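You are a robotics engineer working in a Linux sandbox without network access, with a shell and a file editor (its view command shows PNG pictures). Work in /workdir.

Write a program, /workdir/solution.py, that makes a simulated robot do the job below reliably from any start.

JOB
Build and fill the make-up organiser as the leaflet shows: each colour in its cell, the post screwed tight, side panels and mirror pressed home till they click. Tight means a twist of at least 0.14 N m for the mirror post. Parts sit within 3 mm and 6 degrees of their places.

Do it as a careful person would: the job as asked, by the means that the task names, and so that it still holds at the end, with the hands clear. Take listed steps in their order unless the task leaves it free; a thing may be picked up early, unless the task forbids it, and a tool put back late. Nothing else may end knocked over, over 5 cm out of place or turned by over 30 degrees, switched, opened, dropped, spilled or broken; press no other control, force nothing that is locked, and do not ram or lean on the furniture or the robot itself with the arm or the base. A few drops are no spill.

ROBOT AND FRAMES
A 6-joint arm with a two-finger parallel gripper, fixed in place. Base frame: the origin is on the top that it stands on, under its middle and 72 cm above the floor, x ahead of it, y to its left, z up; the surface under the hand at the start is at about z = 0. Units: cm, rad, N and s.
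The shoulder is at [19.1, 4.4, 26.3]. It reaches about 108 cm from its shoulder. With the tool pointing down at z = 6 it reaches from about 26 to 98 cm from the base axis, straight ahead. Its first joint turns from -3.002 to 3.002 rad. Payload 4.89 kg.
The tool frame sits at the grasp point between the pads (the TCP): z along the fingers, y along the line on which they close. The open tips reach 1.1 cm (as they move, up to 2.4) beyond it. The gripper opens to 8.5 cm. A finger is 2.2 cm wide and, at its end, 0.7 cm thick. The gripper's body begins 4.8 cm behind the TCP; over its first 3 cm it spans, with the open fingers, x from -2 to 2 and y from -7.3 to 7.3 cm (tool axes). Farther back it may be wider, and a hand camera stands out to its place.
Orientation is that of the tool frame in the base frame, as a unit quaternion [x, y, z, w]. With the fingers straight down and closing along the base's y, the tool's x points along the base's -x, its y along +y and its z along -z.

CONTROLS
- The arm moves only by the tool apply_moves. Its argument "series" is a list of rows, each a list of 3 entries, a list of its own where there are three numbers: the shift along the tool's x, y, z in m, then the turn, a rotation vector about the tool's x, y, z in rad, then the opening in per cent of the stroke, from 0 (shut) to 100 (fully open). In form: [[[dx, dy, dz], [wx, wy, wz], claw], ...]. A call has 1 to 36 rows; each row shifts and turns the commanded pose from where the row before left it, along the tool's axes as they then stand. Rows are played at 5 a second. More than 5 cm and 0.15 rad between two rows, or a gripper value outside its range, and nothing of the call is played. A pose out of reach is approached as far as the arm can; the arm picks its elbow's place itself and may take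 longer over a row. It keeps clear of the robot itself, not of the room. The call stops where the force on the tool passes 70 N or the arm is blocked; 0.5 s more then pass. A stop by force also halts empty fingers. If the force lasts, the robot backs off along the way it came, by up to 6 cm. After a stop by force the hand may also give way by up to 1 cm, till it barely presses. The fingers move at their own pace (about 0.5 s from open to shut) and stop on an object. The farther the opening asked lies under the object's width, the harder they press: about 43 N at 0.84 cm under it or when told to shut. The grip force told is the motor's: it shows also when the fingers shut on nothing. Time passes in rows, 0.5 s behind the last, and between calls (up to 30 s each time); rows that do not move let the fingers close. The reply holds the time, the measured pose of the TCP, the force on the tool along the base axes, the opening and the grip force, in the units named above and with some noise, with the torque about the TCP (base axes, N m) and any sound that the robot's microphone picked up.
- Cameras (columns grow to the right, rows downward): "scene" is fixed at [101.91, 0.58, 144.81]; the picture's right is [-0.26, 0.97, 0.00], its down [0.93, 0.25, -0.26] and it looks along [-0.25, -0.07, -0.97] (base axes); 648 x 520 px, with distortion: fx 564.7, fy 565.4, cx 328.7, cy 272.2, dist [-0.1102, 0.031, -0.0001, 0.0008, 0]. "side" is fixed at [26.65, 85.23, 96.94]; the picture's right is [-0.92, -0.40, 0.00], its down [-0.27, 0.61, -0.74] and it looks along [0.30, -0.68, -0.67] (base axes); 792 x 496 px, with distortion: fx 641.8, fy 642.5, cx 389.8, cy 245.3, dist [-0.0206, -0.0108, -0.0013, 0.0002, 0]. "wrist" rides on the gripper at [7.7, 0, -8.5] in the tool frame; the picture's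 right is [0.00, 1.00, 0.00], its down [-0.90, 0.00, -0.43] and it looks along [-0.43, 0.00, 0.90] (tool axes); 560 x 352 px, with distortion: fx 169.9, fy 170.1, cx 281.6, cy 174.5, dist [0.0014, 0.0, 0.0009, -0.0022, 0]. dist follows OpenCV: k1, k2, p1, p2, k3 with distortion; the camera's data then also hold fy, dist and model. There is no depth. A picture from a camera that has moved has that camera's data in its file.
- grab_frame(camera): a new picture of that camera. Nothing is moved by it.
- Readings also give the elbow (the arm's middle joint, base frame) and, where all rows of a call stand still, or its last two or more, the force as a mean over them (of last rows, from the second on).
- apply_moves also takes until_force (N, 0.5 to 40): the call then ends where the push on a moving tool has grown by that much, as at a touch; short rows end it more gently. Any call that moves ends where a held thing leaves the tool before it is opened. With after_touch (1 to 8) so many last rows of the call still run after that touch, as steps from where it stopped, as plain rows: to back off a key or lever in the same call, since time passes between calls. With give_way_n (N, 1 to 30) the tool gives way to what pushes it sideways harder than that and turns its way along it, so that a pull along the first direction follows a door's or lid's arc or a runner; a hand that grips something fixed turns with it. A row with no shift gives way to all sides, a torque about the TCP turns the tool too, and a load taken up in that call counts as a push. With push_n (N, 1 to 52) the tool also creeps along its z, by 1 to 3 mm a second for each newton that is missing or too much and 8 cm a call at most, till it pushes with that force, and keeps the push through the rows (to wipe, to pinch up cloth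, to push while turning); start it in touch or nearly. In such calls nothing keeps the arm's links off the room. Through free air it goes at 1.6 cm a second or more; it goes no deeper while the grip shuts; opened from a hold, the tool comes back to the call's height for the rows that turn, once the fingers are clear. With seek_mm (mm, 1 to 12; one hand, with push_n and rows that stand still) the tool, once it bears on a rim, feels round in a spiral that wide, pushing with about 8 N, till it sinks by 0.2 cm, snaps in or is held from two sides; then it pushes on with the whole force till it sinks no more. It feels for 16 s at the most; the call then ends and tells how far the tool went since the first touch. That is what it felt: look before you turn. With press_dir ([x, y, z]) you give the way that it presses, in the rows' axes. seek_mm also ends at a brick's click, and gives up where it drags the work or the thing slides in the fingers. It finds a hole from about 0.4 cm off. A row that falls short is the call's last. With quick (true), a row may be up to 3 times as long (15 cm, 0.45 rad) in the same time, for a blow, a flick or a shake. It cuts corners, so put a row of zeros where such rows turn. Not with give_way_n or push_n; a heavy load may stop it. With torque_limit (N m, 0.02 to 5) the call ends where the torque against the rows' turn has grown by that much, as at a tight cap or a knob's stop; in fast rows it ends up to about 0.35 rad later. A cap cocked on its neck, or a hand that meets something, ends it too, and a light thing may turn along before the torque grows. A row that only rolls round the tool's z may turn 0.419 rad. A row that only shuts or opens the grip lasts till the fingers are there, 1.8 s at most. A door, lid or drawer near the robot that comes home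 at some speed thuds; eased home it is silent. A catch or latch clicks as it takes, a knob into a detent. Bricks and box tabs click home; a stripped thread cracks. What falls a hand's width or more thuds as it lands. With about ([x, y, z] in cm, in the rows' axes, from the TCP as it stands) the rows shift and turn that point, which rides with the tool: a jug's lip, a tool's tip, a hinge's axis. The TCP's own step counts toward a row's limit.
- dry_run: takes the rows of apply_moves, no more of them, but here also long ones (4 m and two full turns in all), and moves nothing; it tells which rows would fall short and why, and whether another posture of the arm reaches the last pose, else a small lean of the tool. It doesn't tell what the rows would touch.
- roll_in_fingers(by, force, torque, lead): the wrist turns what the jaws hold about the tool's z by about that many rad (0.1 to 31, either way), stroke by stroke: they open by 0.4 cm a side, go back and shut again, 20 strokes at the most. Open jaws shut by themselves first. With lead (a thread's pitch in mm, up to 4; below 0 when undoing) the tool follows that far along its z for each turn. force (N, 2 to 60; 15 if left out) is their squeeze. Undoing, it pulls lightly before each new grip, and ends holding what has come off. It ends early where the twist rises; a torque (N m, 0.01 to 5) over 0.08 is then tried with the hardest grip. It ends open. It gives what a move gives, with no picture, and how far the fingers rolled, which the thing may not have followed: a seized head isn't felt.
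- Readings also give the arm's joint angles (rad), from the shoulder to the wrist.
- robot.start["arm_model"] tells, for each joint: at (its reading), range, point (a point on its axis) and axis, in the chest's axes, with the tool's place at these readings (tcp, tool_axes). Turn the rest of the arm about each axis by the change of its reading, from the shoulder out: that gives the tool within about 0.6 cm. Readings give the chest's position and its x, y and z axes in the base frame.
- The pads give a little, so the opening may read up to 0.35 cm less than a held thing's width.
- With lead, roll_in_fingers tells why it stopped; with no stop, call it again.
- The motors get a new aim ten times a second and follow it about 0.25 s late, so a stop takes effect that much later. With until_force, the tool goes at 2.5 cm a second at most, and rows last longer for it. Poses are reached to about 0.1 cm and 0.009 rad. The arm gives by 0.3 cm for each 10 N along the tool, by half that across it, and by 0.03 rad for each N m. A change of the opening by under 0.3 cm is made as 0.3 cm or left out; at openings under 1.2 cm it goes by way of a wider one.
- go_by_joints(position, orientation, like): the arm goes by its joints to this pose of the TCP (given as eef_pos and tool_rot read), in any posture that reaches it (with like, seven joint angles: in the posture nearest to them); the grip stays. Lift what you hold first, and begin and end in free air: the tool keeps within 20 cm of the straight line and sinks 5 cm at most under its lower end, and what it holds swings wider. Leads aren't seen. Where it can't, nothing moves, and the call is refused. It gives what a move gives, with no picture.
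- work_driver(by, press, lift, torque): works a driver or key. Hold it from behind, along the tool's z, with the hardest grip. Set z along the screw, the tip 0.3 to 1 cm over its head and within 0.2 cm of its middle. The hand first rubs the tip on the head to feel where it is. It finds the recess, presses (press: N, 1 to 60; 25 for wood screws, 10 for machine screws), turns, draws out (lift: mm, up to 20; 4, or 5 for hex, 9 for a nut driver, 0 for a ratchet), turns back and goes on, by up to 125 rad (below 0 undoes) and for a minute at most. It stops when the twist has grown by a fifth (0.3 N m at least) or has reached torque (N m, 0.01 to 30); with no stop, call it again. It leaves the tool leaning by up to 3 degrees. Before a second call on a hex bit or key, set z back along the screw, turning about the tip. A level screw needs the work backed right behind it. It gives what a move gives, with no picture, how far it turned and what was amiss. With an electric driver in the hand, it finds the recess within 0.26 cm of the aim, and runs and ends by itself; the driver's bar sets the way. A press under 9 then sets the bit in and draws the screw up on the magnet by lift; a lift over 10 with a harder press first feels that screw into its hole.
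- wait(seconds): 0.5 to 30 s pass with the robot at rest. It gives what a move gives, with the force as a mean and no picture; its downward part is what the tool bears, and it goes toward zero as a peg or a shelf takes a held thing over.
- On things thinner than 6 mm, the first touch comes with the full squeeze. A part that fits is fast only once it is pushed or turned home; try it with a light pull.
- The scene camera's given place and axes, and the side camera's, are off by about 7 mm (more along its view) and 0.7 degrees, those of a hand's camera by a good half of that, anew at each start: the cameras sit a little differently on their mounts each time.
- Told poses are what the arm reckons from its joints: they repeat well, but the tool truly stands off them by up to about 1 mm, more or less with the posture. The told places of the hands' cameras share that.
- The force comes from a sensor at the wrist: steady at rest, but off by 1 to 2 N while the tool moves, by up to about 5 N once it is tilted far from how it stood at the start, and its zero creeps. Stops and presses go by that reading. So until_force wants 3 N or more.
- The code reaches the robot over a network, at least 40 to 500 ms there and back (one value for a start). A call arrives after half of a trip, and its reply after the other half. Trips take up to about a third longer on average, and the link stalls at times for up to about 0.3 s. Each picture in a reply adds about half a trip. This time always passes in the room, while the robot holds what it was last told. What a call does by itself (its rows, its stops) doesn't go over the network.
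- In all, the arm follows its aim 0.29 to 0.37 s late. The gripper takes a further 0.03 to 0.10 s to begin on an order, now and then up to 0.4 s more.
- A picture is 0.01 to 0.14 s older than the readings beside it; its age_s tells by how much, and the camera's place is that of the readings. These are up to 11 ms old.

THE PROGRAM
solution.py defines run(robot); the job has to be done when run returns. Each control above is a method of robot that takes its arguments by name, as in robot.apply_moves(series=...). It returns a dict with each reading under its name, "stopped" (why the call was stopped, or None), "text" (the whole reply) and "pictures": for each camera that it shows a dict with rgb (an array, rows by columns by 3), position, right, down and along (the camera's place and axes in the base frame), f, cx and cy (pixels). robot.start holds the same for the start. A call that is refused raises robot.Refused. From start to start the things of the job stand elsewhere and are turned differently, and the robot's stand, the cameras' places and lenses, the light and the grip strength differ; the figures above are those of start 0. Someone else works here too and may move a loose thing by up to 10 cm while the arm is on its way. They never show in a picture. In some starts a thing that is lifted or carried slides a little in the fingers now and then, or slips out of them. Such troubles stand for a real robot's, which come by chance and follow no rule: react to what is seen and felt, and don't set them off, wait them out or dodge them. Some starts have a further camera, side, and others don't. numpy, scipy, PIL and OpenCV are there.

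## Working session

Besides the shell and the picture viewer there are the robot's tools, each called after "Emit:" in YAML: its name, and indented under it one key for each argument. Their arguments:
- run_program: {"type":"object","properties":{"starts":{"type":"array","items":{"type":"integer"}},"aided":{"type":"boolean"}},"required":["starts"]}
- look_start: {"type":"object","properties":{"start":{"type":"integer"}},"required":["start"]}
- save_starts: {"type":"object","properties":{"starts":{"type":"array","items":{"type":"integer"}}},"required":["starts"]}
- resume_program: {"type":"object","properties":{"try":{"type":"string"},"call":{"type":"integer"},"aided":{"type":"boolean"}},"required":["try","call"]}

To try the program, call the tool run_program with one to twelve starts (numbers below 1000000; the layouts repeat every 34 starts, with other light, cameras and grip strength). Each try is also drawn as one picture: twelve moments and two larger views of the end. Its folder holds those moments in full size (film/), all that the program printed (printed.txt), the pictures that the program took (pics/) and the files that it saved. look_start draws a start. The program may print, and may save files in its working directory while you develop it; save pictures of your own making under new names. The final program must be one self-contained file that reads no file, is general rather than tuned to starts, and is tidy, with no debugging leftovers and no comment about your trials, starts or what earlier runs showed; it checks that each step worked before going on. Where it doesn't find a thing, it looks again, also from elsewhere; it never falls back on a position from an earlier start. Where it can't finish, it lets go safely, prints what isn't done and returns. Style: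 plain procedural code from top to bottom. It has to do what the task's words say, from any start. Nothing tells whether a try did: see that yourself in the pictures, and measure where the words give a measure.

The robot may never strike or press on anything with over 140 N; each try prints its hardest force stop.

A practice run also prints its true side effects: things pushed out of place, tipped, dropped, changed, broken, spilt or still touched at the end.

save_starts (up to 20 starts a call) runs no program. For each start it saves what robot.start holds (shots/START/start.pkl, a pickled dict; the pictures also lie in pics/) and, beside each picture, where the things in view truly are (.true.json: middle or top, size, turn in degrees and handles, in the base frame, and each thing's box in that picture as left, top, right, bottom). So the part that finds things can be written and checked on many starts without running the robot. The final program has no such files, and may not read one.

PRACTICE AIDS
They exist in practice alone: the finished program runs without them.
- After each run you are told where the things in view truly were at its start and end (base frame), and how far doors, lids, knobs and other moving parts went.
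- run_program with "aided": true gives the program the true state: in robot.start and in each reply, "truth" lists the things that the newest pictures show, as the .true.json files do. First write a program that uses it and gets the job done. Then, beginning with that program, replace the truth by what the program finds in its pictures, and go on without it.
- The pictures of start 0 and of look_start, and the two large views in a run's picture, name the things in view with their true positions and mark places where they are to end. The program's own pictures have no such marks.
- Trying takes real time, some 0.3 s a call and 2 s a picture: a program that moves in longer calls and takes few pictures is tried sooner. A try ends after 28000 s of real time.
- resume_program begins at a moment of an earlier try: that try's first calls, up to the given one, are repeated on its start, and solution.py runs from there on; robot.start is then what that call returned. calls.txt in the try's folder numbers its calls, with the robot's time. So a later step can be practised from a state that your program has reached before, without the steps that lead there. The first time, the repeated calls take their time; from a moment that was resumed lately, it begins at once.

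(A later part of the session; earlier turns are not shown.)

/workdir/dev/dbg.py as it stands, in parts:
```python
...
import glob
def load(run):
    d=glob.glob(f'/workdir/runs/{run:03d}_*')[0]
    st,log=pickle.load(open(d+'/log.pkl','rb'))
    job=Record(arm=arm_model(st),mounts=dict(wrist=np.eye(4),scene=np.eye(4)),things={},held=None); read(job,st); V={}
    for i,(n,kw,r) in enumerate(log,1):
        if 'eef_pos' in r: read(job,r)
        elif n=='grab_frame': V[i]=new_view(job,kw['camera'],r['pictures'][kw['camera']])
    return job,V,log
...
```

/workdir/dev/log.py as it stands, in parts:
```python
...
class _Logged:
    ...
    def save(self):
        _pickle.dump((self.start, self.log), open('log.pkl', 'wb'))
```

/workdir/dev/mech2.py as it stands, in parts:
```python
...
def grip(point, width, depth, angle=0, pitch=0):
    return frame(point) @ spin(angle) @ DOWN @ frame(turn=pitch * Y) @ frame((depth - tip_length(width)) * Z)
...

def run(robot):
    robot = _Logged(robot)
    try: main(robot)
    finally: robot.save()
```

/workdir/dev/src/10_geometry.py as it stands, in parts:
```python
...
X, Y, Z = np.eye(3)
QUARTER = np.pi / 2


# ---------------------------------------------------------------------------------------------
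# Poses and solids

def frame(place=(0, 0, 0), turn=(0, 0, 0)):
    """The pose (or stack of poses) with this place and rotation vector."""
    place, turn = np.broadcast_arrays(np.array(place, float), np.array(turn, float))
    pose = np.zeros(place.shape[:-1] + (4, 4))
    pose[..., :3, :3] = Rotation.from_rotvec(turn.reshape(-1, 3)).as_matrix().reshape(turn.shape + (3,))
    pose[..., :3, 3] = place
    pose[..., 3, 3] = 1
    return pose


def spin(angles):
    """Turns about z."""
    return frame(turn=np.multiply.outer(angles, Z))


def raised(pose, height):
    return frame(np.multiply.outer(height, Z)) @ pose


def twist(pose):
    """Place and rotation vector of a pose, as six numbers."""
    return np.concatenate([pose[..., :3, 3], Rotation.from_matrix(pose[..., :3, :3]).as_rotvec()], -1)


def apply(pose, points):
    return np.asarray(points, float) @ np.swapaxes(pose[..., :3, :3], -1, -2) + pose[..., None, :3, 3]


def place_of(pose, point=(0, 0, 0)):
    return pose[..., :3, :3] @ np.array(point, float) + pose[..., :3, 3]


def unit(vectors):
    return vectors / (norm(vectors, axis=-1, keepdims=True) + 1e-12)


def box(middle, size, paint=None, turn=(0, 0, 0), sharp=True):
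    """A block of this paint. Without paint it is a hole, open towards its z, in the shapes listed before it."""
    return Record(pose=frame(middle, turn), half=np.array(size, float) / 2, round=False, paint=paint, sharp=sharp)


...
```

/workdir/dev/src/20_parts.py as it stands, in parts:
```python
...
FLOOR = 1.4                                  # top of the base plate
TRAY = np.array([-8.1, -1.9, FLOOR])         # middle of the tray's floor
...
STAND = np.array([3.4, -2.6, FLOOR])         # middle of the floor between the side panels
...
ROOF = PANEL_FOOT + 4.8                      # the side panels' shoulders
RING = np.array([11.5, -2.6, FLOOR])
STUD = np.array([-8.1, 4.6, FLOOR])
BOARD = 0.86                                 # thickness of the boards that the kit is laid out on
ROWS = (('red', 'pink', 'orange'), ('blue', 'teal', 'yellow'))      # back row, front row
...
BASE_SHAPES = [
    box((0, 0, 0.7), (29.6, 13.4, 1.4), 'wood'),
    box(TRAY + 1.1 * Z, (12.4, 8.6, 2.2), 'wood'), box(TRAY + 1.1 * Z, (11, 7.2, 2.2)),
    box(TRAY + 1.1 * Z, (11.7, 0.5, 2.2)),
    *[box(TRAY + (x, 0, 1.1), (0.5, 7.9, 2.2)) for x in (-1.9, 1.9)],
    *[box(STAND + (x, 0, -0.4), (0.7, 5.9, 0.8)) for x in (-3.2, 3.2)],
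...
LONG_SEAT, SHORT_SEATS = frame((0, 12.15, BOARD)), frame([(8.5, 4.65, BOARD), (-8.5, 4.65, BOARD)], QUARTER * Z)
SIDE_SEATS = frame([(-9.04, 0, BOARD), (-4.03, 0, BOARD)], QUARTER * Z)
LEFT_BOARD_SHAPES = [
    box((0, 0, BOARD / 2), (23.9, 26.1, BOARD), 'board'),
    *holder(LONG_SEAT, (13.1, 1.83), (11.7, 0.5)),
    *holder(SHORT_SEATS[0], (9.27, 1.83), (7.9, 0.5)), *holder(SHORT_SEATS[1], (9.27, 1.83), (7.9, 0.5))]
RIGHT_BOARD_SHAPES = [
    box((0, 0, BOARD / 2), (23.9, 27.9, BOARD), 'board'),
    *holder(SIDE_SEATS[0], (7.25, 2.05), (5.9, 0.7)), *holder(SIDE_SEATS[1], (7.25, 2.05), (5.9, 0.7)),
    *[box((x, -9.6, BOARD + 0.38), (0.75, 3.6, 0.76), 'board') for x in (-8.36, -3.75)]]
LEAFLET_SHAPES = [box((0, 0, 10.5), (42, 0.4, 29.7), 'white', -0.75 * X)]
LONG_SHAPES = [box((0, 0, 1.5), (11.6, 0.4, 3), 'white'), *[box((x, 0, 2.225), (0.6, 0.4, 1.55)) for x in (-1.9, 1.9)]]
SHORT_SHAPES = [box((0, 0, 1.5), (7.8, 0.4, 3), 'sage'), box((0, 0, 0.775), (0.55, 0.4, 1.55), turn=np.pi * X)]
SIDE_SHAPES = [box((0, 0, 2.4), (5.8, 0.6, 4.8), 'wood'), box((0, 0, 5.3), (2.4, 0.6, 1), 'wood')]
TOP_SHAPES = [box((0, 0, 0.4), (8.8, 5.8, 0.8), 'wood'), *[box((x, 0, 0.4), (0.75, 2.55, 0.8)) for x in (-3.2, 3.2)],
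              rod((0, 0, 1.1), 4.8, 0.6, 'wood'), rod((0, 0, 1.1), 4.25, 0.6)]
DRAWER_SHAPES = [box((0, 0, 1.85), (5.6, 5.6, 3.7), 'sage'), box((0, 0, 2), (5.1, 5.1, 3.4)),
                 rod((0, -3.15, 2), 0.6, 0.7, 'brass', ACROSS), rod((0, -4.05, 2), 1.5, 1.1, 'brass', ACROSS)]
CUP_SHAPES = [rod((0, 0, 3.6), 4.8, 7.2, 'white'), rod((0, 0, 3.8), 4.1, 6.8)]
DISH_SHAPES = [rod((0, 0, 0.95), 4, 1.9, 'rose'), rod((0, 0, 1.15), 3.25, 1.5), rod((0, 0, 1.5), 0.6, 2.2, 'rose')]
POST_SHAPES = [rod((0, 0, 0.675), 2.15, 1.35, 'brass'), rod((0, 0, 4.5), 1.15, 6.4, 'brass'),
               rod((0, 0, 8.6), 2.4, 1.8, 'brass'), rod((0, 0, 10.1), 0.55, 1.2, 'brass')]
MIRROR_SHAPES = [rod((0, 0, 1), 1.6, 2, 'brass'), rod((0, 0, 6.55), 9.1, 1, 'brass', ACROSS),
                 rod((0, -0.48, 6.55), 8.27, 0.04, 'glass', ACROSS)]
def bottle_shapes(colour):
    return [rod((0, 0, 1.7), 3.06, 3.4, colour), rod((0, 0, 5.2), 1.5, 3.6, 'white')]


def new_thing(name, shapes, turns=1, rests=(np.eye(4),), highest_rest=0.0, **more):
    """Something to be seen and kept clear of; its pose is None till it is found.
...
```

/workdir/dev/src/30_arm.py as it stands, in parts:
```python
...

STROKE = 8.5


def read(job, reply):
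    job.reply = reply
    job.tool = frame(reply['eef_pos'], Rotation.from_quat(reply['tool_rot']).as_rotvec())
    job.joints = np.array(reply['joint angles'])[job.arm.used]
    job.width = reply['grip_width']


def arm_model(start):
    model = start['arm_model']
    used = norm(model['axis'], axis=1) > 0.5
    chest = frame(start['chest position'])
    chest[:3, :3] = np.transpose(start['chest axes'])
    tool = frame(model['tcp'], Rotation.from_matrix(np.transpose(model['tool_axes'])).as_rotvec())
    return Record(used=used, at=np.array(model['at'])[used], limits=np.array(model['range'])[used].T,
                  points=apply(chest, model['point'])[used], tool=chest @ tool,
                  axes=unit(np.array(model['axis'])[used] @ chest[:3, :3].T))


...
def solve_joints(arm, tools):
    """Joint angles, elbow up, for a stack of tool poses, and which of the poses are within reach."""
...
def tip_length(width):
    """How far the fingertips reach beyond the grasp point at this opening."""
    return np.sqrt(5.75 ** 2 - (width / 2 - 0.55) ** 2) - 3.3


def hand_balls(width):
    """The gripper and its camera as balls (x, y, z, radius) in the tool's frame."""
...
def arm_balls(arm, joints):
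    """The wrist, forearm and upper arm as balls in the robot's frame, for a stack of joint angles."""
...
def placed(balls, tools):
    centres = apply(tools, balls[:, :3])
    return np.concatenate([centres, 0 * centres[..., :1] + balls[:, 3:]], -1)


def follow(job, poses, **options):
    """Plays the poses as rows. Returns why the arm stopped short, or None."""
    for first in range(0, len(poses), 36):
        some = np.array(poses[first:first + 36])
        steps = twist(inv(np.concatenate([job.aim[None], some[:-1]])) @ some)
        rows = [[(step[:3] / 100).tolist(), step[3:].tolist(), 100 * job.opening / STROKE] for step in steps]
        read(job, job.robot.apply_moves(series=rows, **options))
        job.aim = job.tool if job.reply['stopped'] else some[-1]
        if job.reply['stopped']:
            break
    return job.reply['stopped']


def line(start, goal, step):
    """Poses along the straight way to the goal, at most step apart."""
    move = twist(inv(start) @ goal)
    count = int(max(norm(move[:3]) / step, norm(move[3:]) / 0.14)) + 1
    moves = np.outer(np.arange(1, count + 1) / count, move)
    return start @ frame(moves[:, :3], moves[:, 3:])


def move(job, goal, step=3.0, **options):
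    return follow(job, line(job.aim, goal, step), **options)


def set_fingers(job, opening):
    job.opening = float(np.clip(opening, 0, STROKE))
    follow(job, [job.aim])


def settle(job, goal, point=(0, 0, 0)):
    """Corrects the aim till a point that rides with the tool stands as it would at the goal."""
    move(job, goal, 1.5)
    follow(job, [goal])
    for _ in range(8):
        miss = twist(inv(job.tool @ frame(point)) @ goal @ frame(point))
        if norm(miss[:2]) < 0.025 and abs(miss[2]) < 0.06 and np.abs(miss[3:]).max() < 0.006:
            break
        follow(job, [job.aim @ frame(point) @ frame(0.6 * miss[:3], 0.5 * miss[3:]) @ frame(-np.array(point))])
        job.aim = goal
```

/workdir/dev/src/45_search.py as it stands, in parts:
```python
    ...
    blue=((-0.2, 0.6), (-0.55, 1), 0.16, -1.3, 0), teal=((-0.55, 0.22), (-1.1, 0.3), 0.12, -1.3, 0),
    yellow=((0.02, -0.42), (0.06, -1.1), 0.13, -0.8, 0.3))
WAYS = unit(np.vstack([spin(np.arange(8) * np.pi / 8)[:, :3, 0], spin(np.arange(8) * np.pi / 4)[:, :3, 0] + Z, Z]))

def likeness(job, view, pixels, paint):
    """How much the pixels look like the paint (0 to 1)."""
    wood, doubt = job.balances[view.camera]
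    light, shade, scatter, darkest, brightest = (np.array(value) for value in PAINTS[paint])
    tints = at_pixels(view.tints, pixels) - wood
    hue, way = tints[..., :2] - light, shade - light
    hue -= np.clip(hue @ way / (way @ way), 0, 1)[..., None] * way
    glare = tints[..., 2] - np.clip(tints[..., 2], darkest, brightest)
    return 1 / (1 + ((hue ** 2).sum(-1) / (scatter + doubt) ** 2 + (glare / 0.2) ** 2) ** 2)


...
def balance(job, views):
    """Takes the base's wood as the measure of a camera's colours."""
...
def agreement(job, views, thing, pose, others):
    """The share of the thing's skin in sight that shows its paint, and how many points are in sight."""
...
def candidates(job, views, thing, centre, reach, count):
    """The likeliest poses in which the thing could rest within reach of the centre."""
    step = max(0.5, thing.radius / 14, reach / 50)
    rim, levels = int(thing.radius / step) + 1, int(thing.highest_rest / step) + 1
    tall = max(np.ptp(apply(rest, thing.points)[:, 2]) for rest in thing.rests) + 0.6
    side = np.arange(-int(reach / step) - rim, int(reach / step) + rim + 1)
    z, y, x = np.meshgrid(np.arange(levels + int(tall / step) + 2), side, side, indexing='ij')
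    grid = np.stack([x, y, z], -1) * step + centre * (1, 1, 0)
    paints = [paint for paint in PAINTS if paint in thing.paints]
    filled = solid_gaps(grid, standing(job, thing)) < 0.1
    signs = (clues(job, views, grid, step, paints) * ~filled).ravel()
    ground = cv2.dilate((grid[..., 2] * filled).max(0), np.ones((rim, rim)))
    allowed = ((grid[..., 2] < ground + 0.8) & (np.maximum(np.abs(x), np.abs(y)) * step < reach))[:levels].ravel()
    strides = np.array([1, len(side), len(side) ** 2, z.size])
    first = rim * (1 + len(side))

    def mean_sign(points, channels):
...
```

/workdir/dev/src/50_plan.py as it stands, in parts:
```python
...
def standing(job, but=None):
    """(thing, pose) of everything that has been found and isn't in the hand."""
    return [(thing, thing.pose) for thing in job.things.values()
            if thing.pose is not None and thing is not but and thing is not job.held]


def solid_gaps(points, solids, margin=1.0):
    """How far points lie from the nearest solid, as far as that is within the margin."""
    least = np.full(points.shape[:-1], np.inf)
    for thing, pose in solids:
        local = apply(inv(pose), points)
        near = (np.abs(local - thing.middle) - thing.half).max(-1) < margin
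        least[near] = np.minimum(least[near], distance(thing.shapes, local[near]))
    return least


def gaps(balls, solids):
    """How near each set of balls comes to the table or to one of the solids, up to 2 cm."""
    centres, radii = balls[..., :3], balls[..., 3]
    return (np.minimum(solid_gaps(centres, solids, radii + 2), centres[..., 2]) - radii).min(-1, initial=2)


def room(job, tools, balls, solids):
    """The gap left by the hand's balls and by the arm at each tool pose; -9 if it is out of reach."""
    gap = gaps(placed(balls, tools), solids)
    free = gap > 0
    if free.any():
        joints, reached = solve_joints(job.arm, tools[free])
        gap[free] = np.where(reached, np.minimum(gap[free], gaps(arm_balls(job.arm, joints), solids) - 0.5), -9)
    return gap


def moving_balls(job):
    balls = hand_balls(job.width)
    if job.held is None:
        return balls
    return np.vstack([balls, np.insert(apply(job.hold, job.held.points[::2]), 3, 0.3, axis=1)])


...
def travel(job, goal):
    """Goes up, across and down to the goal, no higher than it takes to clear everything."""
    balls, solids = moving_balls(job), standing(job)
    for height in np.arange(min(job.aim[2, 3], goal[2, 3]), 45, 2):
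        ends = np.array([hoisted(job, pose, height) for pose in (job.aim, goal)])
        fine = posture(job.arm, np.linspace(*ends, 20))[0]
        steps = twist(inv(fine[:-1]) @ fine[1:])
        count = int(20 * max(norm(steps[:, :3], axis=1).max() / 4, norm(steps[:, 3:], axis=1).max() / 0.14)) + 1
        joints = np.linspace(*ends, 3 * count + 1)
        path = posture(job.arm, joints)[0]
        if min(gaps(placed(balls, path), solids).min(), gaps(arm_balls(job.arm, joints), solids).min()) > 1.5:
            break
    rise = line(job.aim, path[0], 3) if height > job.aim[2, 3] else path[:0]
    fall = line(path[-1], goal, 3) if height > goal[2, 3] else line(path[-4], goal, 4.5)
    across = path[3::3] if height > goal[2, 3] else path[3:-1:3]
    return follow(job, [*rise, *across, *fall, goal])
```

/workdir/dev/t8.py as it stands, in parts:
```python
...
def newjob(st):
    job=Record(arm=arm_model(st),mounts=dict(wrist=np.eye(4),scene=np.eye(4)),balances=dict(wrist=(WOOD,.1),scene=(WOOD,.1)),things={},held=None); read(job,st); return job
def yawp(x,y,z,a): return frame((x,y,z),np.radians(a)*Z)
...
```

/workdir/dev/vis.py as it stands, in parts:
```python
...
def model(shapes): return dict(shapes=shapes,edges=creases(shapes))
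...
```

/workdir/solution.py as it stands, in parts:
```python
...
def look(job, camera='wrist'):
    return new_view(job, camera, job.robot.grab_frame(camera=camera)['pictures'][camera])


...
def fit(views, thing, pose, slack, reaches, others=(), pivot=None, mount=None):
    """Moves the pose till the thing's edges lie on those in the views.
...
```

```bash
cd /workdir/dev; python - <<'E'
import re
def sub(f,a,b,n=1):
    s=open(f).read(); assert a in s,(f,a); open(f,'w').write(s.replace(a,b) if n==0 else s.replace(a,b,n))
sub('src/10_geometry.py',"QUARTER = np.pi / 2\n",'''QUARTER = np.pi / 2


class Setback(Exception):
    """A step has gone wrong in a way that may be put right."""
''')
sub('src/20_parts.py',"LEAFLET_SHAPES = [box((0, 0, 10.5), (42, 0.4, 29.7), 'white', -0.75 * X)]\n","")
# arm
s=open('src/30_arm.py').read()
a=s.index('def follow(')
s=s[:a]+'''def follow(job, poses, **options):
    """Plays the poses as rows. Returns whether they ended early, at the touch that was asked for."""
    for first in range(0, len(poses), 36):
        some = np.array(poses[first:first + 36])
        steps = twist(inv(np.concatenate([job.aim[None], some[:-1]])) @ some)
        rows = [[(step[:3] / 100).tolist(), step[3:].tolist(), 100 * job.opening / STROKE] for step in steps]
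        read(job, job.robot.apply_moves(series=rows, **options))
        trouble = job.reply['stopped'] or ('out of reach' in job.reply['text'] and 'out of reach')
        job.aim = job.tool if trouble else some[-1]
        if job.held and job.width < job.grip.width / 2:
            job.held.pose, job.held = job.tool @ job.hold, None
            raise Setback('it slipped out of the fingers')
        if trouble and 'as much as was asked' in trouble:
            return True
        if trouble:
            raise Setback(trouble)
    return False


def line(start, goal, step):
    """Poses along the straight way to the goal, at most step apart."""
    move = twist(inv(start) @ goal)
    count = int(max(norm(move[:3]) / step, norm(move[3:]) / 0.14)) + 1
    moves = np.outer(np.arange(1, count + 1) / count, move)
    return start @ frame(moves[:, :3], moves[:, 3:])


def move(job, goal, step=3.0):
    """Goes straight to the goal, and makes up for an aim that has drifted."""
    follow(job, [*line(job.aim, goal, step), goal])
    miss = twist(inv(goal) @ job.tool)
    if norm(miss[:3]) > 0.15 or norm(miss[3:]) > 0.015:
        job.aim = job.tool
        follow(job, line(job.aim, goal, step))


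def feel(job, goal, force, step=0.3):
    """Goes straight towards the goal till it meets this force. Returns how far short it stopped."""
    way = unit((goal - job.aim)[:3, 3])
    if not follow(job, [job.aim, *line(job.aim, goal, step)], until_force=force):
        return 0.0
    short = (goal - job.tool)[:3, 3] @ way
    job.aim = frame(-short * way) @ goal
    return short


def set_fingers(job, opening):
    job.opening = float(np.clip(opening, 0, STROKE))
    follow(job, [job.aim])
'''
s=s.replace('''STROKE = 8.5
''','''STROKE = 8.5
MOST_ELBOW = 2.75                            # folded farther, the arm meets its own body
DOWN = frame(turn=np.pi * Y)
''').replace('''    job.width = reply['grip_width']
''','''    job.width = reply['grip_width']
    job.clicked = job.clicked or 'snap' in str(reply.get('heard'))
''').replace("""    return Record(used=used, at=np.array(model['at'])[used], limits=np.array(model['range'])[used].T,
""","""    limits = np.array(model['range'])[used].T
    limits[1, 2] = min(limits[1, 2], MOST_ELBOW)
    return Record(used=used, at=np.array(model['at'])[used], limits=limits,
""")
open('src/30_arm.py','w').write(s)
sub('src/45_search.py','''    wood, doubt = job.balances''','''    if paint == 'glass':
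        return 1 - likeness(job, view, pixels, 'brass')
    wood, doubt = job.balances''')
sub('src/45_search.py',"-0.8, 0.3))\n","-0.8, 0.3), glass=None)\n")
sub('src/45_search.py',"if paint in thing.paints]","if paint in thing.paints and paint != 'glass']")
s=open('src/45_search.py').read()
s+='''

def judged(job, views, thing, pose):
    """Fits the thing from this pose on, level if it nearly is. Returns the pose and its merit (0 to 1)."""
    others = standing(job, thing) + in_hand(job)
    centred = frame(thing.middle)
    slack = [1, 1, 1, 0.2, 0.2, 0.2] if len(thing.rests) > 1 else [2, 2, 0.01, 0.001, 0.001, 0.2]
    pose, share = fit(views, thing, pose, slack, (0.9, 0.6, 0.3, 0.15), others, pose @ centred)
    if len(thing.turns) > 2 and abs(pose[2, 2]) < 0.99:
        pose = pose @ spin(-np.arctan2(pose[2, 0], pose[2, 1]))
    up = pose[2, :3]
    if np.sort(np.abs(up))[1] < 0.07:
        pose = pose @ centred @ frame(turn=np.cross(np.round(up), up)) @ inv(centred)
        foot = apply(pose, thing.edges[0])[:, 2].min()
        sink = min((foot, foot - BOARD), key=abs)
        pose = raised(pose, -sink * (abs(sink) < 0.25))
        slack = [1, 1, 0.003 if abs(sink) < 0.25 else 1, 0.001, 0.001, 0.1]
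        pose, share = fit(views, thing, pose, slack, (0.3, 0.15), others, frame(place_of(pose, thing.middle)))
    sunk = np.mean(solid_gaps(apply(pose, thing.points - 0.15 * thing.normals), others) < 0)
    return pose, share * agreement(job, views, thing, pose, others)[0] * (sunk < 0.3)


def find(job, views, thing, centre, reach, likely=()):
    """Looks for the thing at the likely poses, then within reach of the centre. Returns whether it is found."""
    results = [judged(job, views, thing, pose) for pose in likely]
    if max((merit for _, merit in results), default=0) < SURE:
        results += [judged(job, views, thing, pose) for pose in candidates(job, views, thing, centre, reach, 6)]
    pose, thing.merit = max(results, key=lambda result: result[1])
    if thing.merit > FOUND:
        thing.pose = pose
    return thing.merit > FOUND
'''
s=s.replace("WAYS = unit(","FOUND, SURE = 0.17, 0.28                     # merits of a fit that will do, and that needs no further search\nWAYS = unit(")
open('src/45_search.py','w').write(s)
s=open('src/50_plan.py').read()
s=s.replace('''def solid_gaps(''','''def in_hand(job):
    return [(job.held, job.tool @ job.hold)] if job.held else []


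def obstacles(job, but=None):
    return standing(job, but) + [(zone, zone.pose) for zone in job.zones.values()]


def solid_gaps(''')
a=s.index('def room('); b=s.index('def moving_balls')
s=s[:a]+'''def room(job, tools, balls, solids):
    """The gap left by the hand and the arm at each tool pose (below 0 if out of reach), and the joint angles."""
    gap, joints = gaps(placed(balls, tools), solids), np.zeros((len(tools), 6))
    free = gap > 0
    if free.any():
        joints[free], reached = solve_joints(job.arm, tools[free])
        arm_gap = gaps(arm_balls(job.arm, joints[free]), solids) - 0.5
        gap[free] = np.where(reached, np.minimum(gap[free], arm_gap), -1)
    return gap, joints


'''+s[b:]
s=s.replace("balls, solids = moving_balls(job), standing(job)","balls, solids = moving_balls(job), obstacles(job)")
s=s.replace("balls = hand_balls(job.width)\n","balls = hand_balls(max(job.width, job.opening))\n")
s=s.replace("    return follow(job, [*rise, *across, *fall, goal])\n","    follow(job, [*rise, *across, *fall, goal])\n")
s+='''

def vantage(job, point, far, heading, pitch=0.0):
    """A free pose from which the hand's camera sees the point from this far, turned and pitched about as asked."""
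    turns, pitches = (each.ravel() for each in np.meshgrid(np.arange(-6, 6) * np.pi / 6, np.arange(-4, 5) / 4))
    tools = frame(point) @ spin(heading + turns) @ DOWN @ frame(turn=np.outer(pitches, Y))
    tools = tools @ frame((0.14 * far - 7.7, 0, 8.5 - far))
    free = room(job, tools, moving_balls(job), obstacles(job))[0] > 1
    if not free.any():
        if far > 60:
            raise Setback('there is no place to look from')
        return vantage(job, point, far + 5, heading, pitch)
    return tools[free][(0.4 * np.abs(turns) + np.abs(pitches - pitch))[free].argmin()]


def heading_of(pose):
    return np.arctan2(pose[1, 0], pose[0, 0])
'''
open('src/50_plan.py','w').write(s)
open('src/60_survey.py','w').write('''

# ---------------------------------------------------------------------------------------------
# Finding the kit

def find_base(job):
    """Finds the base in the fixed camera's picture, swinging the arm aside if it is in the way."""
    base, axis = job.things['base'], frame(job.arm.points[0])
    start = job.aim
    for swing in (0, 0.6, -0.6, 1.2):
        if swing:
            travel(job, axis @ spin(swing * np.sign(-job.arm.at[0])) @ inv(axis) @ start)
        view = look(job, 'scene')
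        if find(job, [view], base, 30 * X, 75) and base.merit > SURE:
            balance(job, [view])
            return view
    raise Setback('the base is nowhere to be seen')


def add_zone(job, name, pose, *shapes):
    job.zones[name] = new_thing(name, shapes)
    job.zones[name].pose = pose


def calibrate(job):
    """Finds how both cameras sit on their mounts, from views of the base from all sides."""
    base = job.things['base']
    for _ in range(3):
        overview = find_base(job)
        add_zone(job, 'leaflet', base.pose, box((0, 29, 10.5), (48, 2, 31), 'white', -0.75 * X))
        add_zone(job, 'unseen', base.pose, box((0, 0, 3.5), (130, 50, 7), 'wood'),
                 *[box((x, 0, 6), (48, 50, 12), 'wood') for x in (-41, 41)])
        views = []
        for turn, pitch in ((0, 0), (1, 0.5), (2, 0), (-1, -0.5)):
            travel(job, vantage(job, place_of(base.pose, (-3, 0, FLOOR)), 19, heading_of(base.pose) + turn * QUARTER, pitch))
            views.append(look(job))
        balance(job, views)
        find(job, views, base, base.pose[:3, 3], 5)
        base.pose, share = fit(views, base, raised(base.pose, -base.pose[2, 3]), [1, 1, 0.002, 0.001, 0.001, 0.1],
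                               (1, 0.7, 0.4, 0.3, 0.15, 0.15), mount=job.mounts['wrist'])
        if share > 0.5:
            balance(job, views)
            fit([overview], base, base.pose, np.full(6, 1e-5), (3, 2, 1.2, 0.7, 0.4, 0.4), mount=job.mounts['scene'])
            return views
        job.mounts['wrist'][:] = np.eye(4)
    raise Setback('the base does not show clearly')


def survey(job):
    """Finds the boards to either side of the base, and the parts on and around them."""
    base, views = job.things['base'], {}
    calibrate(job)
    for side in ('right', 'left'):
        views[side] = []
        for x, y in ((23, -9), (36, 0)):
            spot = place_of(base.pose, (x * job.things[side].side, y, BOARD))
            travel(job, vantage(job, spot, 25, heading_of(base.pose) + QUARTER))
            views[side].append(look(job))
        views['left' if side == 'right' else 'right', 'above'] = look(job, 'scene')
    job.surveyed = views
    for side in ('right', 'left'):
        board, seen = job.things[side], views[side] + [views[side, 'above']]
        beside = base.pose @ frame(30 * board.side * X)
        find(job, seen, board, beside[:3, 3], 15)
        for part in job.parts:
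            if part.board is board:
                seats = [] if board.pose is None else [board.pose @ seat for seat in part.seats]
                find(job, seen, part, beside[:3, 3], 26, seats)
    del job.zones['unseen']
''')
open('src/55_grips.py','w').write('''

# ---------------------------------------------------------------------------------------------
# The steps of the leaflet, and the ways of holding each part

CLOSING = dict(x=spin(QUARTER) @ DOWN, y=DOWN, z=frame(turn=QUARTER * X) @ DOWN)
UPRIGHT, ON_SIDE, ON_END = np.eye(4), frame(turn=-QUARTER * X), frame(turn=QUARTER * Y)


def grips(points, closing, width, depth, cost=0.0, final=True, pitches=range(24), corner=False, flips=(0, np.pi)):
    """Grips that close along an axis of the part and reach so deep past a point, pitched in steps of 15 degrees.

    Only a final grip will do for fitting the part. A corner grip holds the point at a corner of the pads.
    """
    return [Record(width=width, cost=cost, final=final,
                   pose=frame(point) @ CLOSING[closing] @ frame(turn=pitch * np.pi / 12 * Y) @ spin(flip)
                   @ frame((side, 0, depth - tip_length(width))))
            for point in points for pitch in pitches for flip in flips for side in ((-1, 1) if corner else (0,))]


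def round_grips(height, width, depth, cost=0.0, **more):
    return grips([height * Z], 'y', width, depth, cost, flips=(0,), **more)


def new_part(name, shapes, turns, home, entry, holds, board, seats=(), way=-Z, fastening=None, stages=(UPRIGHT,)):
    """A part that goes home along way, entering for so many cm. stages are the rests that it can be turned up by."""
    rests = [frame(turn=k * np.pi / 6 * X) for k in (range(7) if turns > 1 else range(-5, 7))]
    rests += [] if turns > 2 else [ON_END, inv(ON_END)][:3 - turns]
    return new_thing(name, shapes, turns, rests, 7.0, home=home, entry=entry, grips=holds, board=board, seats=seats,
                     way=way, fastening=fastening, stages=stages, done=False)


def leaflet_steps(left, right):
    """The parts in the order in which the leaflet has them fitted."""
    parts = [new_part('long divider', LONG_SHAPES, 2, frame(TRAY), 2.2,
                      grips([(0, 0, 2.2)], 'y', 0.4, 0.8) + grips([(3.8, 0, 2.2)], 'y', 0.4, 0.8, 0.3)
                      + grips([(0, 0, 1.5), (3.8, 0, 1.5)], 'z', 3, 0.1, final=False, corner=True),
                      left, [LONG_SEAT], stages=(UPRIGHT, ON_END))]
    for x, seat, name in zip((-1.9, 1.9), SHORT_SEATS, ('left', 'right')):
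        parts.append(new_part(f'{name} short divider', SHORT_SHAPES, 2, frame(TRAY + x * X, QUARTER * Z), 3,
                              grips([(1.9, 0, 2.2)], 'y', 0.4, 0.8) + grips([(1.9, 0, 2.6)], 'y', 0.4, 0.5, 0.4)
                              + grips([(1.2, 0, 1.5), (2.6, 0, 1.5)], 'z', 3, 0.1, final=False, corner=True),
                              left, [seat], stages=(UPRIGHT, ON_END)))
    for x, seat, name in zip((-3.2, 3.2), SIDE_SEATS, ('left', 'right')):
        parts.append(new_part(f'{name} side panel', SIDE_SHAPES, 2, frame(STAND + (x, 0, -0.8), QUARTER * Z), 0.8,
                              grips([(0, 0, 4.4)], 'y', 0.6, 1)
                              + grips([(0, 0, 2.4), (0, 0, 3.6)], 'x', 5.8, 0.15, final=False, corner=True),
                              right, [seat], fastening='click'))
    parts.append(new_part('top panel', TOP_SHAPES, 2, frame(STAND + (ROOF - FLOOR) * Z), 1,
                          grips([(0, 0, 0.4)], 'y', 5.8, 0.25) + grips([(2, 0, 0.4)], 'y', 5.8, 0.25, 0.3)
                          + grips([(0, 0, 0.4), (2.5, 0, 0.4)], 'y', 5.8, 0.2, 0.3, corner=True),
                          right, stages=(UPRIGHT, ON_END)))
    parts.append(new_part('drawer', DRAWER_SHAPES, 1, frame(STAND), 5.9,
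                          grips([(0, -1.7, 2.2)], 'x', 5.6, 0.9)
                          + grips([(0, 0, 2.2), (0, 1.5, 2.2)], 'x', 5.6, 0.7, final=False)
                          + grips([(-1.9, 0, 2.2), (1.9, 0, 2.2)], 'y', 5.6, 0.6, final=False),
                          right, way=Y, fastening='slide', stages=(UPRIGHT, ON_SIDE)))
    for y, row in zip((1.9, -1.9), ROWS):
        for x, colour in zip((-3.8, 0, 3.8), row):
            parts.append(new_part(f'{colour} bottle', bottle_shapes(colour), 24, frame(TRAY + (x, y, 0)), 3,
                                  round_grips(6, 1.5, 1.1) + round_grips(4.9, 1.5, 0.6, 0.3)
                                  + round_grips(1.9, 3.06, 0.7, 0.3, final=False),
                                  left, stages=(UPRIGHT, ON_SIDE)))
    parts.append(new_part('brush cup', CUP_SHAPES, 24, frame(RING), 0.6,
                          round_grips(5.8, 4.8, 1.2) + round_grips(3.6, 4.8, 0.9, 0.2),
                          right, stages=(UPRIGHT, ON_SIDE)))
    parts.append(new_part('ring dish', DISH_SHAPES, 24, frame(STAND + (ROOF + 0.8 - FLOOR) * Z), 0.6,
                          round_grips(1.4, 4, 0.6) + round_grips(1.4, 4, 0.3, 0.3), right, stages=(UPRIGHT, ON_SIDE)))
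    parts.append(new_part('mirror post', POST_SHAPES, 24, frame(STUD), 1.15,
                          round_grips(8.6, 2.4, 0.9, pitches=[0]) + round_grips(8.6, 2.4, 0.5, final=False)
                          + round_grips(5.5, 1.15, 0.4, final=False), right, fastening='screw'))
    parts.append(new_part('mirror', MIRROR_SHAPES, 1, frame(STUD + 9.5 * Z), 1.2,
                          grips([(0, 0, 9.2)], 'y', 1, 1) + grips([(0, 0, 0.8)], 'x', 1.6, 0.5, 0.3),
                          right, fastening='click'))
    return parts


def new_job(robot):
    wood = np.array([0.19, -0.38, 5.1]), 0.1        # any pale wood, till the base has been seen
    job = Record(robot=robot, arm=arm_model(robot.start), held=None, opening=STROKE, clicked=False, zones={},
                 mounts=dict(wrist=np.eye(4), scene=np.eye(4)), balances=dict(wrist=wood, scene=wood))
    left, right = new_thing('left', LEFT_BOARD_SHAPES, side=-1), new_thing('right', RIGHT_BOARD_SHAPES, side=1)
    job.parts = leaflet_steps(left, right)
    job.things = {thing.name: thing for thing in [new_thing('base', BASE_SHAPES), left, right] + job.parts}
    add_zone(job, 'stand', np.eye(4), box((-2.5, 0, 1.5), (31, 36.4, 3), 'white'))
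    read(job, robot.start)
    job.aim = job.tool
    return job
''')
open('surv1.py','w').write('''def run(robot):
    robot = _Logged(robot)
    job = new_job(robot)
    np.set_printoptions(suppress=True, linewidth=200, precision=2)
    try:
        survey(job)
        B = job.things['base'].pose
        print(twist(B), twist(job.mounts['wrist']) * 10, ' '.join('%s %.2f' % (t.name.replace(' bottle', '').replace('divider', 'd').replace('panel', 'p'), t.merit) for t in job.things.values()))
    finally:
        robot.save()
''')
E
sed -i 's/things={},held=None)/things={},held=None,clicked=False,zones={})/' dbg.py t8.py col2.py
python build.py log.py surv1.py; cat > fake.py <<'E'
# a kinematic stand-in, to catch slips of the pen before a real try
import sys; sys.path[:0]=['/workdir']
import solution as S, numpy as np, camlib
from scipy.spatial.transform import Rotation
class Fake:
    Refused=ValueError
    def __init__(s,n):
        s.start=camlib.start(n); s.T=S.frame(s.start['eef_pos'],Rotation.from_quat(s.start['tool_rot']).as_rotvec()); s.w=8.5; s.arm=S.arm_model(s.start); s.rows=0
    def r(s):
        d=dict(s.start); q,ok=S.solve_joints(s.arm,s.T[None]); d.update({'eef_pos':s.T[:3,3],'tool_rot':Rotation.from_matrix(s.T[:3,:3]).as_quat(),'grip_width':s.w,'joint angles':np.insert(q[0],2,0),'text':'','stopped':None}); d.pop('arm_model'); return d
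    def apply_moves(s,series,**k):
        for a,b,c in series:
            assert np.linalg.norm(a)<=.05 and np.linalg.norm(b)<=.15 and 0<=c<=100,(a,b,c)
            s.T=s.T@S.frame(np.array(a)*100,b); s.w=c*.085; s.rows+=1
        print(len(series),S.twist(s.T).round(1)); return s.r()
    def grab_frame(s,camera):
        p=dict(s.start['pictures'][camera]); return {'pictures':{camera:p}}
    def roll_in_fingers(s,**k): return s.r()
if __name__=='__main__': S.run(Fake(int(sys.argv[1])))
E
time python fake.py 9 2>&1 | tail -22
```

```text
19 [ 58.3 -13.3  11.9  -2.9   1.2  -0. ]
36 [ 56.6 -22.2  10.3  -2.8  -1.2  -0.4]
1 [ 56.6 -22.2  10.3  -2.8  -1.2  -0.4]
13 [ 65.5 -20.4  11.9   1.2   2.9   0. ]
14 [ 61.4 -17.3  13.   -1.    2.5   0.3]
26 [46.8  6.2 17.4  2.9  1.2  0. ]
6 [31.2  8.9 17.4  2.9  1.2  0. ]
19 [ 79.5 -26.1  17.3   2.9   1.2   0. ]
6 [ 82.4 -41.7  17.3   2.9   1.2   0. ]
[ 59.76 -13.38  -0.     0.    -0.     2.36] [ 1.12 -0.5  -0.53 -0.02 -0.02 -0.02] base 0.60 left 0.15 right 0.23 long d 0.54 left short d 0.34 right short d 0.44 left side p 0.38 right side p 0.44 top p 0.54 drawer 0.51 red 0.26 pink 0.39 orange 0.14 blue 0.23 teal 0.14 yellow 0.51 brush cup 0.81 ring dish 0.62 mirror post 0.18 mirror 0.04
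real	0m34.328s
user	0m41.284s
sys	0m1.229s
```

Emit:
run_program:
  starts: [0,12,22,33]
  aided: true

```text
start 0: the program crashed; ended at 4 s after 2 calls; force stops 1, the hardest at 86 N; side effects: none; picture: runs/010_start0/film.png
truly, at the start (base frame, cm): organiser base middle [60.4, -13.6, 1.8], turned 133.0 degrees; long divider middle [76.0, -40.6, 2.4], turned 135.0 degrees; short divider middle [87.3, -41.3, 2.4], turned -135.0 degrees; short divider middle [75.3, -29.3, 2.4], turned -135.0 degrees; nail varnish bottle middle [90.9, -25.8, 4.4], turned 135.0 degrees; nail varnish bottle middle [83.4, -37.5, 4.4], turned 135.0 degrees; nail varnish bottle middle [89.6, -20.6, 4.4], turned 48.0 degrees; nail varnish bottle middle [83.3, -24.7, 4.4], turned 115.0 degrees; nail varnish bottle middle [101.5, -40.0, 1.5], turned -133.0 degrees; nail varnish bottle middle [84.7, -16.5, 4.4], turned -138.0 degrees; top panel middle [53.5, 10.3, 2.4], turned -105.0 degrees; little drawer middle [43.6, 25.6, 2.7], turned 2.0 degrees; ring dish middle [38.8, 10.1, 2.2], turned 137.0 degrees; brush cup middle [34.3, 16.4, 4.5], turned -47.0 degrees; side panel middle [46.6, 2.8, 3.8], turned 137.0 degrees; side panel middle [42.9, 6.2, 3.8], turned 137.0 degrees
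truly, at the end (base frame, cm): organiser base middle [61.5, -9.6, 1.8], turned 150.0 degrees; long divider middle [79.3, -32.3, 2.4], turned 117.0 degrees; short divider middle [89.7, -36.6, 2.4], turned -153.0 degrees; short divider middle [82.2, -21.3, 2.4], turned -153.0 degrees; nail varnish bottle middle [97.8, -22.8, 4.4], turned 118.0 degrees; nail varnish bottle middle [87.2, -31.7, 4.4], turned 117.0 degrees; nail varnish bottle middle [98.1, -17.4, 4.4], turned 31.0 degrees; nail varnish bottle middle [90.9, -19.5, 4.4], turned 98.0 degrees; nail varnish bottle middle [101.5, -40.0, 1.5], turned -133.0 degrees; nail varnish bottle middle [94.6, -12.1, 4.4], turned -156.0 degrees; top panel middle [53.5, 10.3, 2.4], turned -105.0 degrees; little drawer middle [43.6, 25.6, 2.7], turned 2.0 degrees; ring dish middle [38.8, 10.1, 2.2], turned 137.0 degrees; brush cup middle [34.3, 16.4, 4.5], turned -47.0 degrees; side panel middle [46.6, 2.8, 3.8], turned 137.0 degrees; side panel middle [42.9, 6.2, 3.8], turned 137.0 degrees
Traceback (most recent call last):
  File "solution.py", line 984, in run
    survey(job)
    ~~~~~~^^^^^
  File "solution.py", line 941, in survey
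    calibrate(job)
    ~~~~~~~~~^^^^^
  File "solution.py", line 924, in calibrate
    travel(job, vantage(job, place_of(base.pose, (-3, 0, FLOOR)), 19, heading_of(base.pose) + turn * QUARTER, pitch))
    ~~~~~~^^^^^^^^^^^^^^^^^^^^^^^^^^^^^^^^^^^^^^^^^^^^^^^^^^^^^^^^^^^^^^^^^^^^^^^^^^^^^^^^^^^^^^^^^^^^^^^^^^^^^^^^^^^
  File "solution.py", line 784, in travel
    follow(job, [*rise, *across, *fall, goal])
    ~~~~~~^^^^^^^^^^^^^^^^^^^^^^^^^^^^^^^^^^^^
  File "solution.py", line 370, in follow
    raise Setback(trouble)
<run_path>.Setback: stopped in row 9: the force on the tool passed its limit at 86 N (the readings are from after the stop); the commanded pose is now the measured one

start 12: the program ran to its end; ended at 41 s after 20 calls; force stops 0; side effects: none; picture: runs/010_start12/film.png
truly, at the start (base frame, cm): organiser base middle [28.1, -47.7, 1.8], turned 89.0 degrees; long divider middle [20.0, -77.5, 2.4], turned 90.0 degrees; short divider middle [27.5, -86.0, 2.4], turned -180.0 degrees; short divider middle [27.5, -69.0, 2.4], turned -180.0 degrees; nail varnish bottle middle [41.0, -77.5, 4.4], turned 90.0 degrees; nail varnish bottle middle [27.5, -80.5, 4.4], turned 90.0 degrees; nail varnish bottle middle [37.9, -95.6, 1.5], turned 180.0 degrees; nail varnish bottle middle [27.5, -74.5, 4.4], turned 90.0 degrees; nail varnish bottle middle [43.3, -70.4, 4.4], turned 52.0 degrees; nail varnish bottle middle [35.5, -70.9, 4.4], turned -79.0 degrees; top panel middle [43.4, -19.8, 2.0], turned 24.0 degrees; little drawer middle [41.6, -6.3, 2.8], turned -95.0 degrees; ring dish middle [30.7, -15.2, 2.2], turned 89.0 degrees; brush cup middle [27.0, -6.0, 4.5], turned 1.0 degrees; side panel middle [30.5, -25.9, 3.8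], turned 89.0 degrees; side panel middle [30.6, -20.9, 3.8], turned 89.0 degrees
truly, at the end (base frame, cm): organiser base middle [28.1, -47.7, 1.8], turned 89.0 degrees; long divider middle [20.0, -77.5, 2.4], turned 90.0 degrees; short divider middle [27.5, -86.0, 2.4], turned -180.0 degrees; short divider middle [27.5, -69.0, 2.4], turned -180.0 degrees; nail varnish bottle middle [41.0, -77.5, 4.4], turned 90.0 degrees; nail varnish bottle middle [27.5, -80.5, 4.4], turned 90.0 degrees; nail varnish bottle middle [37.9, -95.6, 1.5], turned 180.0 degrees; nail varnish bottle middle [27.5, -74.5, 4.4], turned 90.0 degrees; nail varnish bottle middle [43.3, -70.4, 4.4], turned 52.0 degrees; nail varnish bottle middle [35.5, -70.9, 4.4], turned -79.0 degrees; top panel middle [43.4, -19.8, 2.0], turned 24.0 degrees; little drawer middle [41.6, -6.3, 2.8], turned -95.0 degrees; ring dish middle [30.7, -15.2, 2.2], turned 89.0 degrees; brush cup middle [27.0, -6.0, 4.5], turned 1.0 degrees; side panel middle [30.5, -25.9, 3.8], turned 89.0 degrees; side panel middle [30.6, -20.9, 3.8], turned 89.0 degrees
[ 28.18 -47.77  -0.     0.    -0.     1.54] [-1.75 -1.89 -0.36 -0.01  0.04  0.03] base 0.32 left 0.20 right 0.32 long d 0.57 left short d 0.47 right short d 0.50 left side p 0.55 right side p 0.51 top p 0.33 drawer 0.34 red 0.45 pink 0.25 orange 0.38 blue 0.47 teal 0.19 yellow 0.47 brush cup 0.75 ring dish 0.54 mirror post 0.52 mirror 0.44

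start 22: the program ran to its end; ended at 41 s after 20 calls; force stops 0; side effects: none; picture: runs/010_start22/film.png
truly, at the start (base frame, cm): organiser base middle [60.1, -13.4, 1.8], turned 135.0 degrees; long divider middle [76.1, -40.3, 2.4], turned 135.0 degrees; short divider middle [87.4, -41.0, 2.4], turned -135.0 degrees; short divider middle [75.3, -29.0, 2.4], turned -135.0 degrees; nail varnish bottle middle [90.9, -25.4, 4.4], turned 135.0 degrees; nail varnish bottle middle [83.5, -37.1, 4.4], turned 135.0 degrees; nail varnish bottle middle [83.2, -17.7, 4.4], turned -109.0 degrees; nail varnish bottle middle [105.1, -26.7, 1.2], turned 170.0 degrees; nail varnish bottle middle [95.6, -33.7, 4.4], turned 41.0 degrees; nail varnish bottle middle [84.9, -26.2, 4.4], turned 53.0 degrees; top panel middle [55.6, 15.7, 1.4], turned 122.0 degrees; little drawer middle [44.8, 21.7, 2.8], turned -48.0 degrees; ring dish middle [39.1, 11.1, 2.2], turned 135.0 degrees; brush cup middle [32.2, 14.5, 4.5], turned 135.0 degrees; side panel middle [46.7, 3.5, 3.8], turned 135.0 degrees; side panel middle [43.1, 7.1, 3.8], turned 135.0 degrees
truly, at the end (base frame, cm): organiser base middle [60.1, -13.4, 1.8], turned 135.0 degrees; long divider middle [76.1, -40.3, 2.4], turned 135.0 degrees; short divider middle [87.4, -41.0, 2.4], turned -135.0 degrees; short divider middle [75.3, -29.0, 2.4], turned -135.0 degrees; nail varnish bottle middle [90.9, -25.4, 4.4], turned 135.0 degrees; nail varnish bottle middle [83.5, -37.1, 4.4], turned 135.0 degrees; nail varnish bottle middle [83.2, -17.7, 4.4], turned -109.0 degrees; nail varnish bottle middle [105.1, -26.7, 1.2], turned 170.0 degrees; nail varnish bottle middle [95.6, -33.7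, 4.4], turned 41.0 degrees; nail varnish bottle middle [84.9, -26.2, 4.4], turned 53.0 degrees; top panel middle [55.6, 15.7, 1.4], turned 122.0 degrees; little drawer middle [44.8, 21.7, 2.8], turned -48.0 degrees; ring dish middle [39.1, 11.1, 2.2], turned 135.0 degrees; brush cup middle [32.2, 14.5, 4.5], turned 135.0 degrees; side panel middle [46.7, 3.5, 3.8], turned 135.0 degrees; side panel middle [43.1, 7.1, 3.8], turned 135.0 degrees
[ 60.21 -13.42  -0.    -0.    -0.     2.36] [ 2.52 -0.9  -5.73 -0.04 -0.01  0.  ] base 0.23 left 0.28 right 0.36 long d 0.38 left short d 0.37 right short d 0.29 left side p 0.45 right side p 0.57 top p 0.25 drawer 0.42 red 0.52 pink 0.32 orange 0.44 blue 0.24 teal 0.33 yellow 0.47 brush cup 0.79 ring dish 0.58 mirror post 0.58 mirror 0.40

start 33: the program ran to its end; ended at 42 s after 20 calls; force stops 0; side effects: none; picture: runs/010_start33/film.png
truly, at the start (base frame, cm): organiser base middle [60.1, -13.4, 1.8], turned 135.0 degrees; long divider middle [76.0, -40.6, 2.4], turned 135.0 degrees; short divider middle [87.3, -41.3, 2.4], turned -135.0 degrees; short divider middle [75.3, -29.3, 2.4], turned -135.0 degrees; nail varnish bottle middle [90.9, -25.8, 4.4], turned 135.0 degrees; nail varnish bottle middle [83.4, -37.5, 4.4], turned 135.0 degrees; nail varnish bottle middle [101.1, -22.6, 1.2], turned -110.0 degrees; nail varnish bottle middle [79.2, -33.2, 4.4], turned 135.0 degrees; nail varnish bottle middle [95.2, -37.6, 4.4], turned 10.0 degrees; nail varnish bottle middle [75.9, -20.6, 3.7], turned 126.0 degrees; top panel middle [54.6, 16.3, 1.7], turned -103.0 degrees; little drawer middle [38.6, 23.4, 2.8], turned -80.0 degrees; ring dish middle [39.1, 11.1, 2.2], turned 135.0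 degrees; brush cup middle [32.2, 14.5, 4.5], turned 135.0 degrees; side panel middle [46.7, 3.5, 3.8], turned 135.0 degrees; side panel middle [43.1, 7.1, 3.8], turned 135.0 degrees
truly, at the end (base frame, cm): organiser base middle [60.1, -13.4, 1.8], turned 135.0 degrees; long divider middle [76.0, -40.6, 2.4], turned 135.0 degrees; short divider middle [87.3, -41.3, 2.4], turned -135.0 degrees; short divider middle [75.3, -29.3, 2.4], turned -135.0 degrees; nail varnish bottle middle [90.9, -25.8, 4.4], turned 135.0 degrees; nail varnish bottle middle [83.4, -37.5, 4.4], turned 135.0 degrees; nail varnish bottle middle [101.1, -22.6, 1.2], turned -110.0 degrees; nail varnish bottle middle [79.2, -33.2, 4.4], turned 135.0 degrees; nail varnish bottle middle [95.2, -37.6, 4.4], turned 10.0 degrees; nail varnish bottle middle [75.9, -20.6, 3.7], turned 126.0 degrees; top panel middle [54.6, 16.3, 1.7], turned -103.0 degrees; little drawer middle [38.6, 23.4, 2.8], turned -80.0 degrees; ring dish middle [39.1, 11.1, 2.2], turned 135.0 degrees; brush cup middle [32.2, 14.5, 4.5], turned 135.0 degrees; side panel middle [46.7, 3.5, 3.8], turned 135.0 degrees; side panel middle [43.1, 7.1, 3.8], turned 135.0 degrees
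[ 60.21 -13.34  -0.     0.     0.     2.35] [ 1.76  3.43  0.76  0.02 -0.    0.04] base 0.31 left 0.31 right 0.30 long d 0.50 left short d 0.42 right short d 0.28 left side p 0.48 right side p 0.36 top p 0.25 drawer 0.37 red 0.38 pink 0.36 orange 0.27 blue 0.37 teal 0.34 yellow 0.35 brush cup 0.45 ring dish 0.38 mirror post 0.45 mirror 0.33
```

```bash
cd /workdir/dev; sed -i 's/def load(run):/def load(run,s=None):/; s/{run:03d}_\*/{run:03d}_start{"*" if s is None else s}/' dbg.py; sed -i "s/glob.glob(f'\/workdir\/runs\/{run:03d}_start{\"\*\" if s is None else s}')/glob.glob('\/workdir\/runs\/%03d_start%s'%(run,'*' if s is None else s))/" dbg.py; grep -n glob dbg.py; cat > t9.py <<'E'
from dbg import *
job,V,log=load(10,0)
st=start(0); read(job,st); T=job.tool; print(twist(T),job.joints)
n,kw,r=log[1]
for a,b,c in kw['series']:
    T=T@frame(np.array(a)*100,b); q,ok=solve_joints(job.arm,T[None]); print(twist(T).round(2),q[0].round(2),ok)
print(r['text'])
E
python t9.py
```

```text
17:import glob
19:    d=glob.glob('/workdir/runs/%03d_start%s'%(run,'*' if s is None else s))[0]
[ 33.12  -38.66   29.15    0.      3.142   0.003] [-1.246 -0.016  1.993  1.974  1.571 -1.246]
[ 34.97 -38.01  28.28  -0.2    3.13   0.  ] [-1.2   0.01  1.99  2.    1.57 -1.33] [ True]
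[ 36.81 -37.25  27.39  -0.41   3.12   0.  ] [-1.16  0.03  1.99  2.02  1.57 -1.42] [ True]
[ 38.63 -36.39  26.49  -0.61   3.08   0.  ] [-1.12  0.05  2.    2.05  1.57 -1.51] [ True]
[ 40.42 -35.41  25.58  -0.81   3.04   0.  ] [-1.07  0.08  2.    2.07  1.57 -1.59] [ True]
[ 42.17 -34.33  24.66  -1.     2.98   0.  ] [-1.03  0.1   2.    2.1   1.57 -1.68] [ True]
[ 43.89 -33.15  23.73  -1.19   2.91   0.  ] [-0.99  0.12  2.    2.12  1.57 -1.77] [ True]
[ 45.55 -31.86  22.78  -1.38   2.82   0.  ] [-0.95  0.15  2.    2.15  1.57 -1.85] [ True]
[ 47.16 -30.47  21.83  -1.56   2.73   0.  ] [-0.9   0.17  2.    2.17  1.57 -1.94] [ True]
[ 48.71 -28.98  20.87  -1.73   2.62   0.  ] [-0.86  0.19  2.    2.2   1.57 -2.03] [ True]
[ 50.18 -27.4   19.9   -1.9    2.5    0.  ] [-0.82  0.21  2.01  2.22  1.57 -2.11] [ True]
[ 51.59 -25.73  18.92  -2.06   2.37   0.  ] [-0.77  0.24  2.01  2.24  1.57 -2.2 ] [ True]
[ 52.91 -23.97  17.93  -2.21   2.23   0.  ] [-0.73  0.26  2.01  2.27  1.57 -2.29] [ True]
[ 54.15 -22.13  16.94  -2.35   2.09   0.  ] [-0.69  0.28  2.01  2.29  1.57 -2.37] [ True]
[ 55.3  -20.22  15.94  -2.48   1.93   0.  ] [-0.64  0.31  2.01  2.32  1.57 -2.46] [ True]
[ 56.35 -18.23  14.94  -2.6    1.76   0.  ] [-0.6   0.33  2.01  2.34  1.57 -2.55] [ True]
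[ 57.3  -16.17  13.93  -2.71   1.59   0.  ] [-0.56  0.35  2.01  2.37  1.57 -2.64] [ True]
[ 58.14 -14.06  12.92  -2.81   1.41   0.  ] [-0.51  0.38  2.02  2.39  1.57 -2.72] [ True]
[ 58.88 -11.89  11.9   -2.89   1.23  -0.  ] [-0.47  0.4   2.02  2.42  1.57 -2.81] [ True]
[ 58.88 -11.89  11.9   -2.89   1.23  -0.  ] [-0.47  0.4   2.02  2.42  1.57 -2.81] [ True]
time: 3.5
eef_pos: [46.04, -31.96, 25.06]
tool_rot: [-0.402, 0.916, 0.014, -0.005]
contact_force: [0.2, 0.2, 0.9]
wrist_torque: [-0.03, 0.07, 0.02]
grip_width: 8.5
finger_force: 0.1
joint angles: [-0.937, 0.138, 0.0, 1.936, 2.044, 1.574, -1.763]
elbow: [9.99, -4.29, 68.41]
joints allow a turn about the tool's z of: [4.712, -1.222]
chest position: [-0.01, 0.0, 26.31]
chest axes: [[1.0, 0.0002, 0.0], [-0.0002, 1.0, 0.0], [0.0, 0.0, 1.0]]
stops so far: 1, the hardest at 86 N
stopped in row 9: the force on the tool passed its limit at 86 N (the readings are from after the stop); the commanded pose is now the measured one
```

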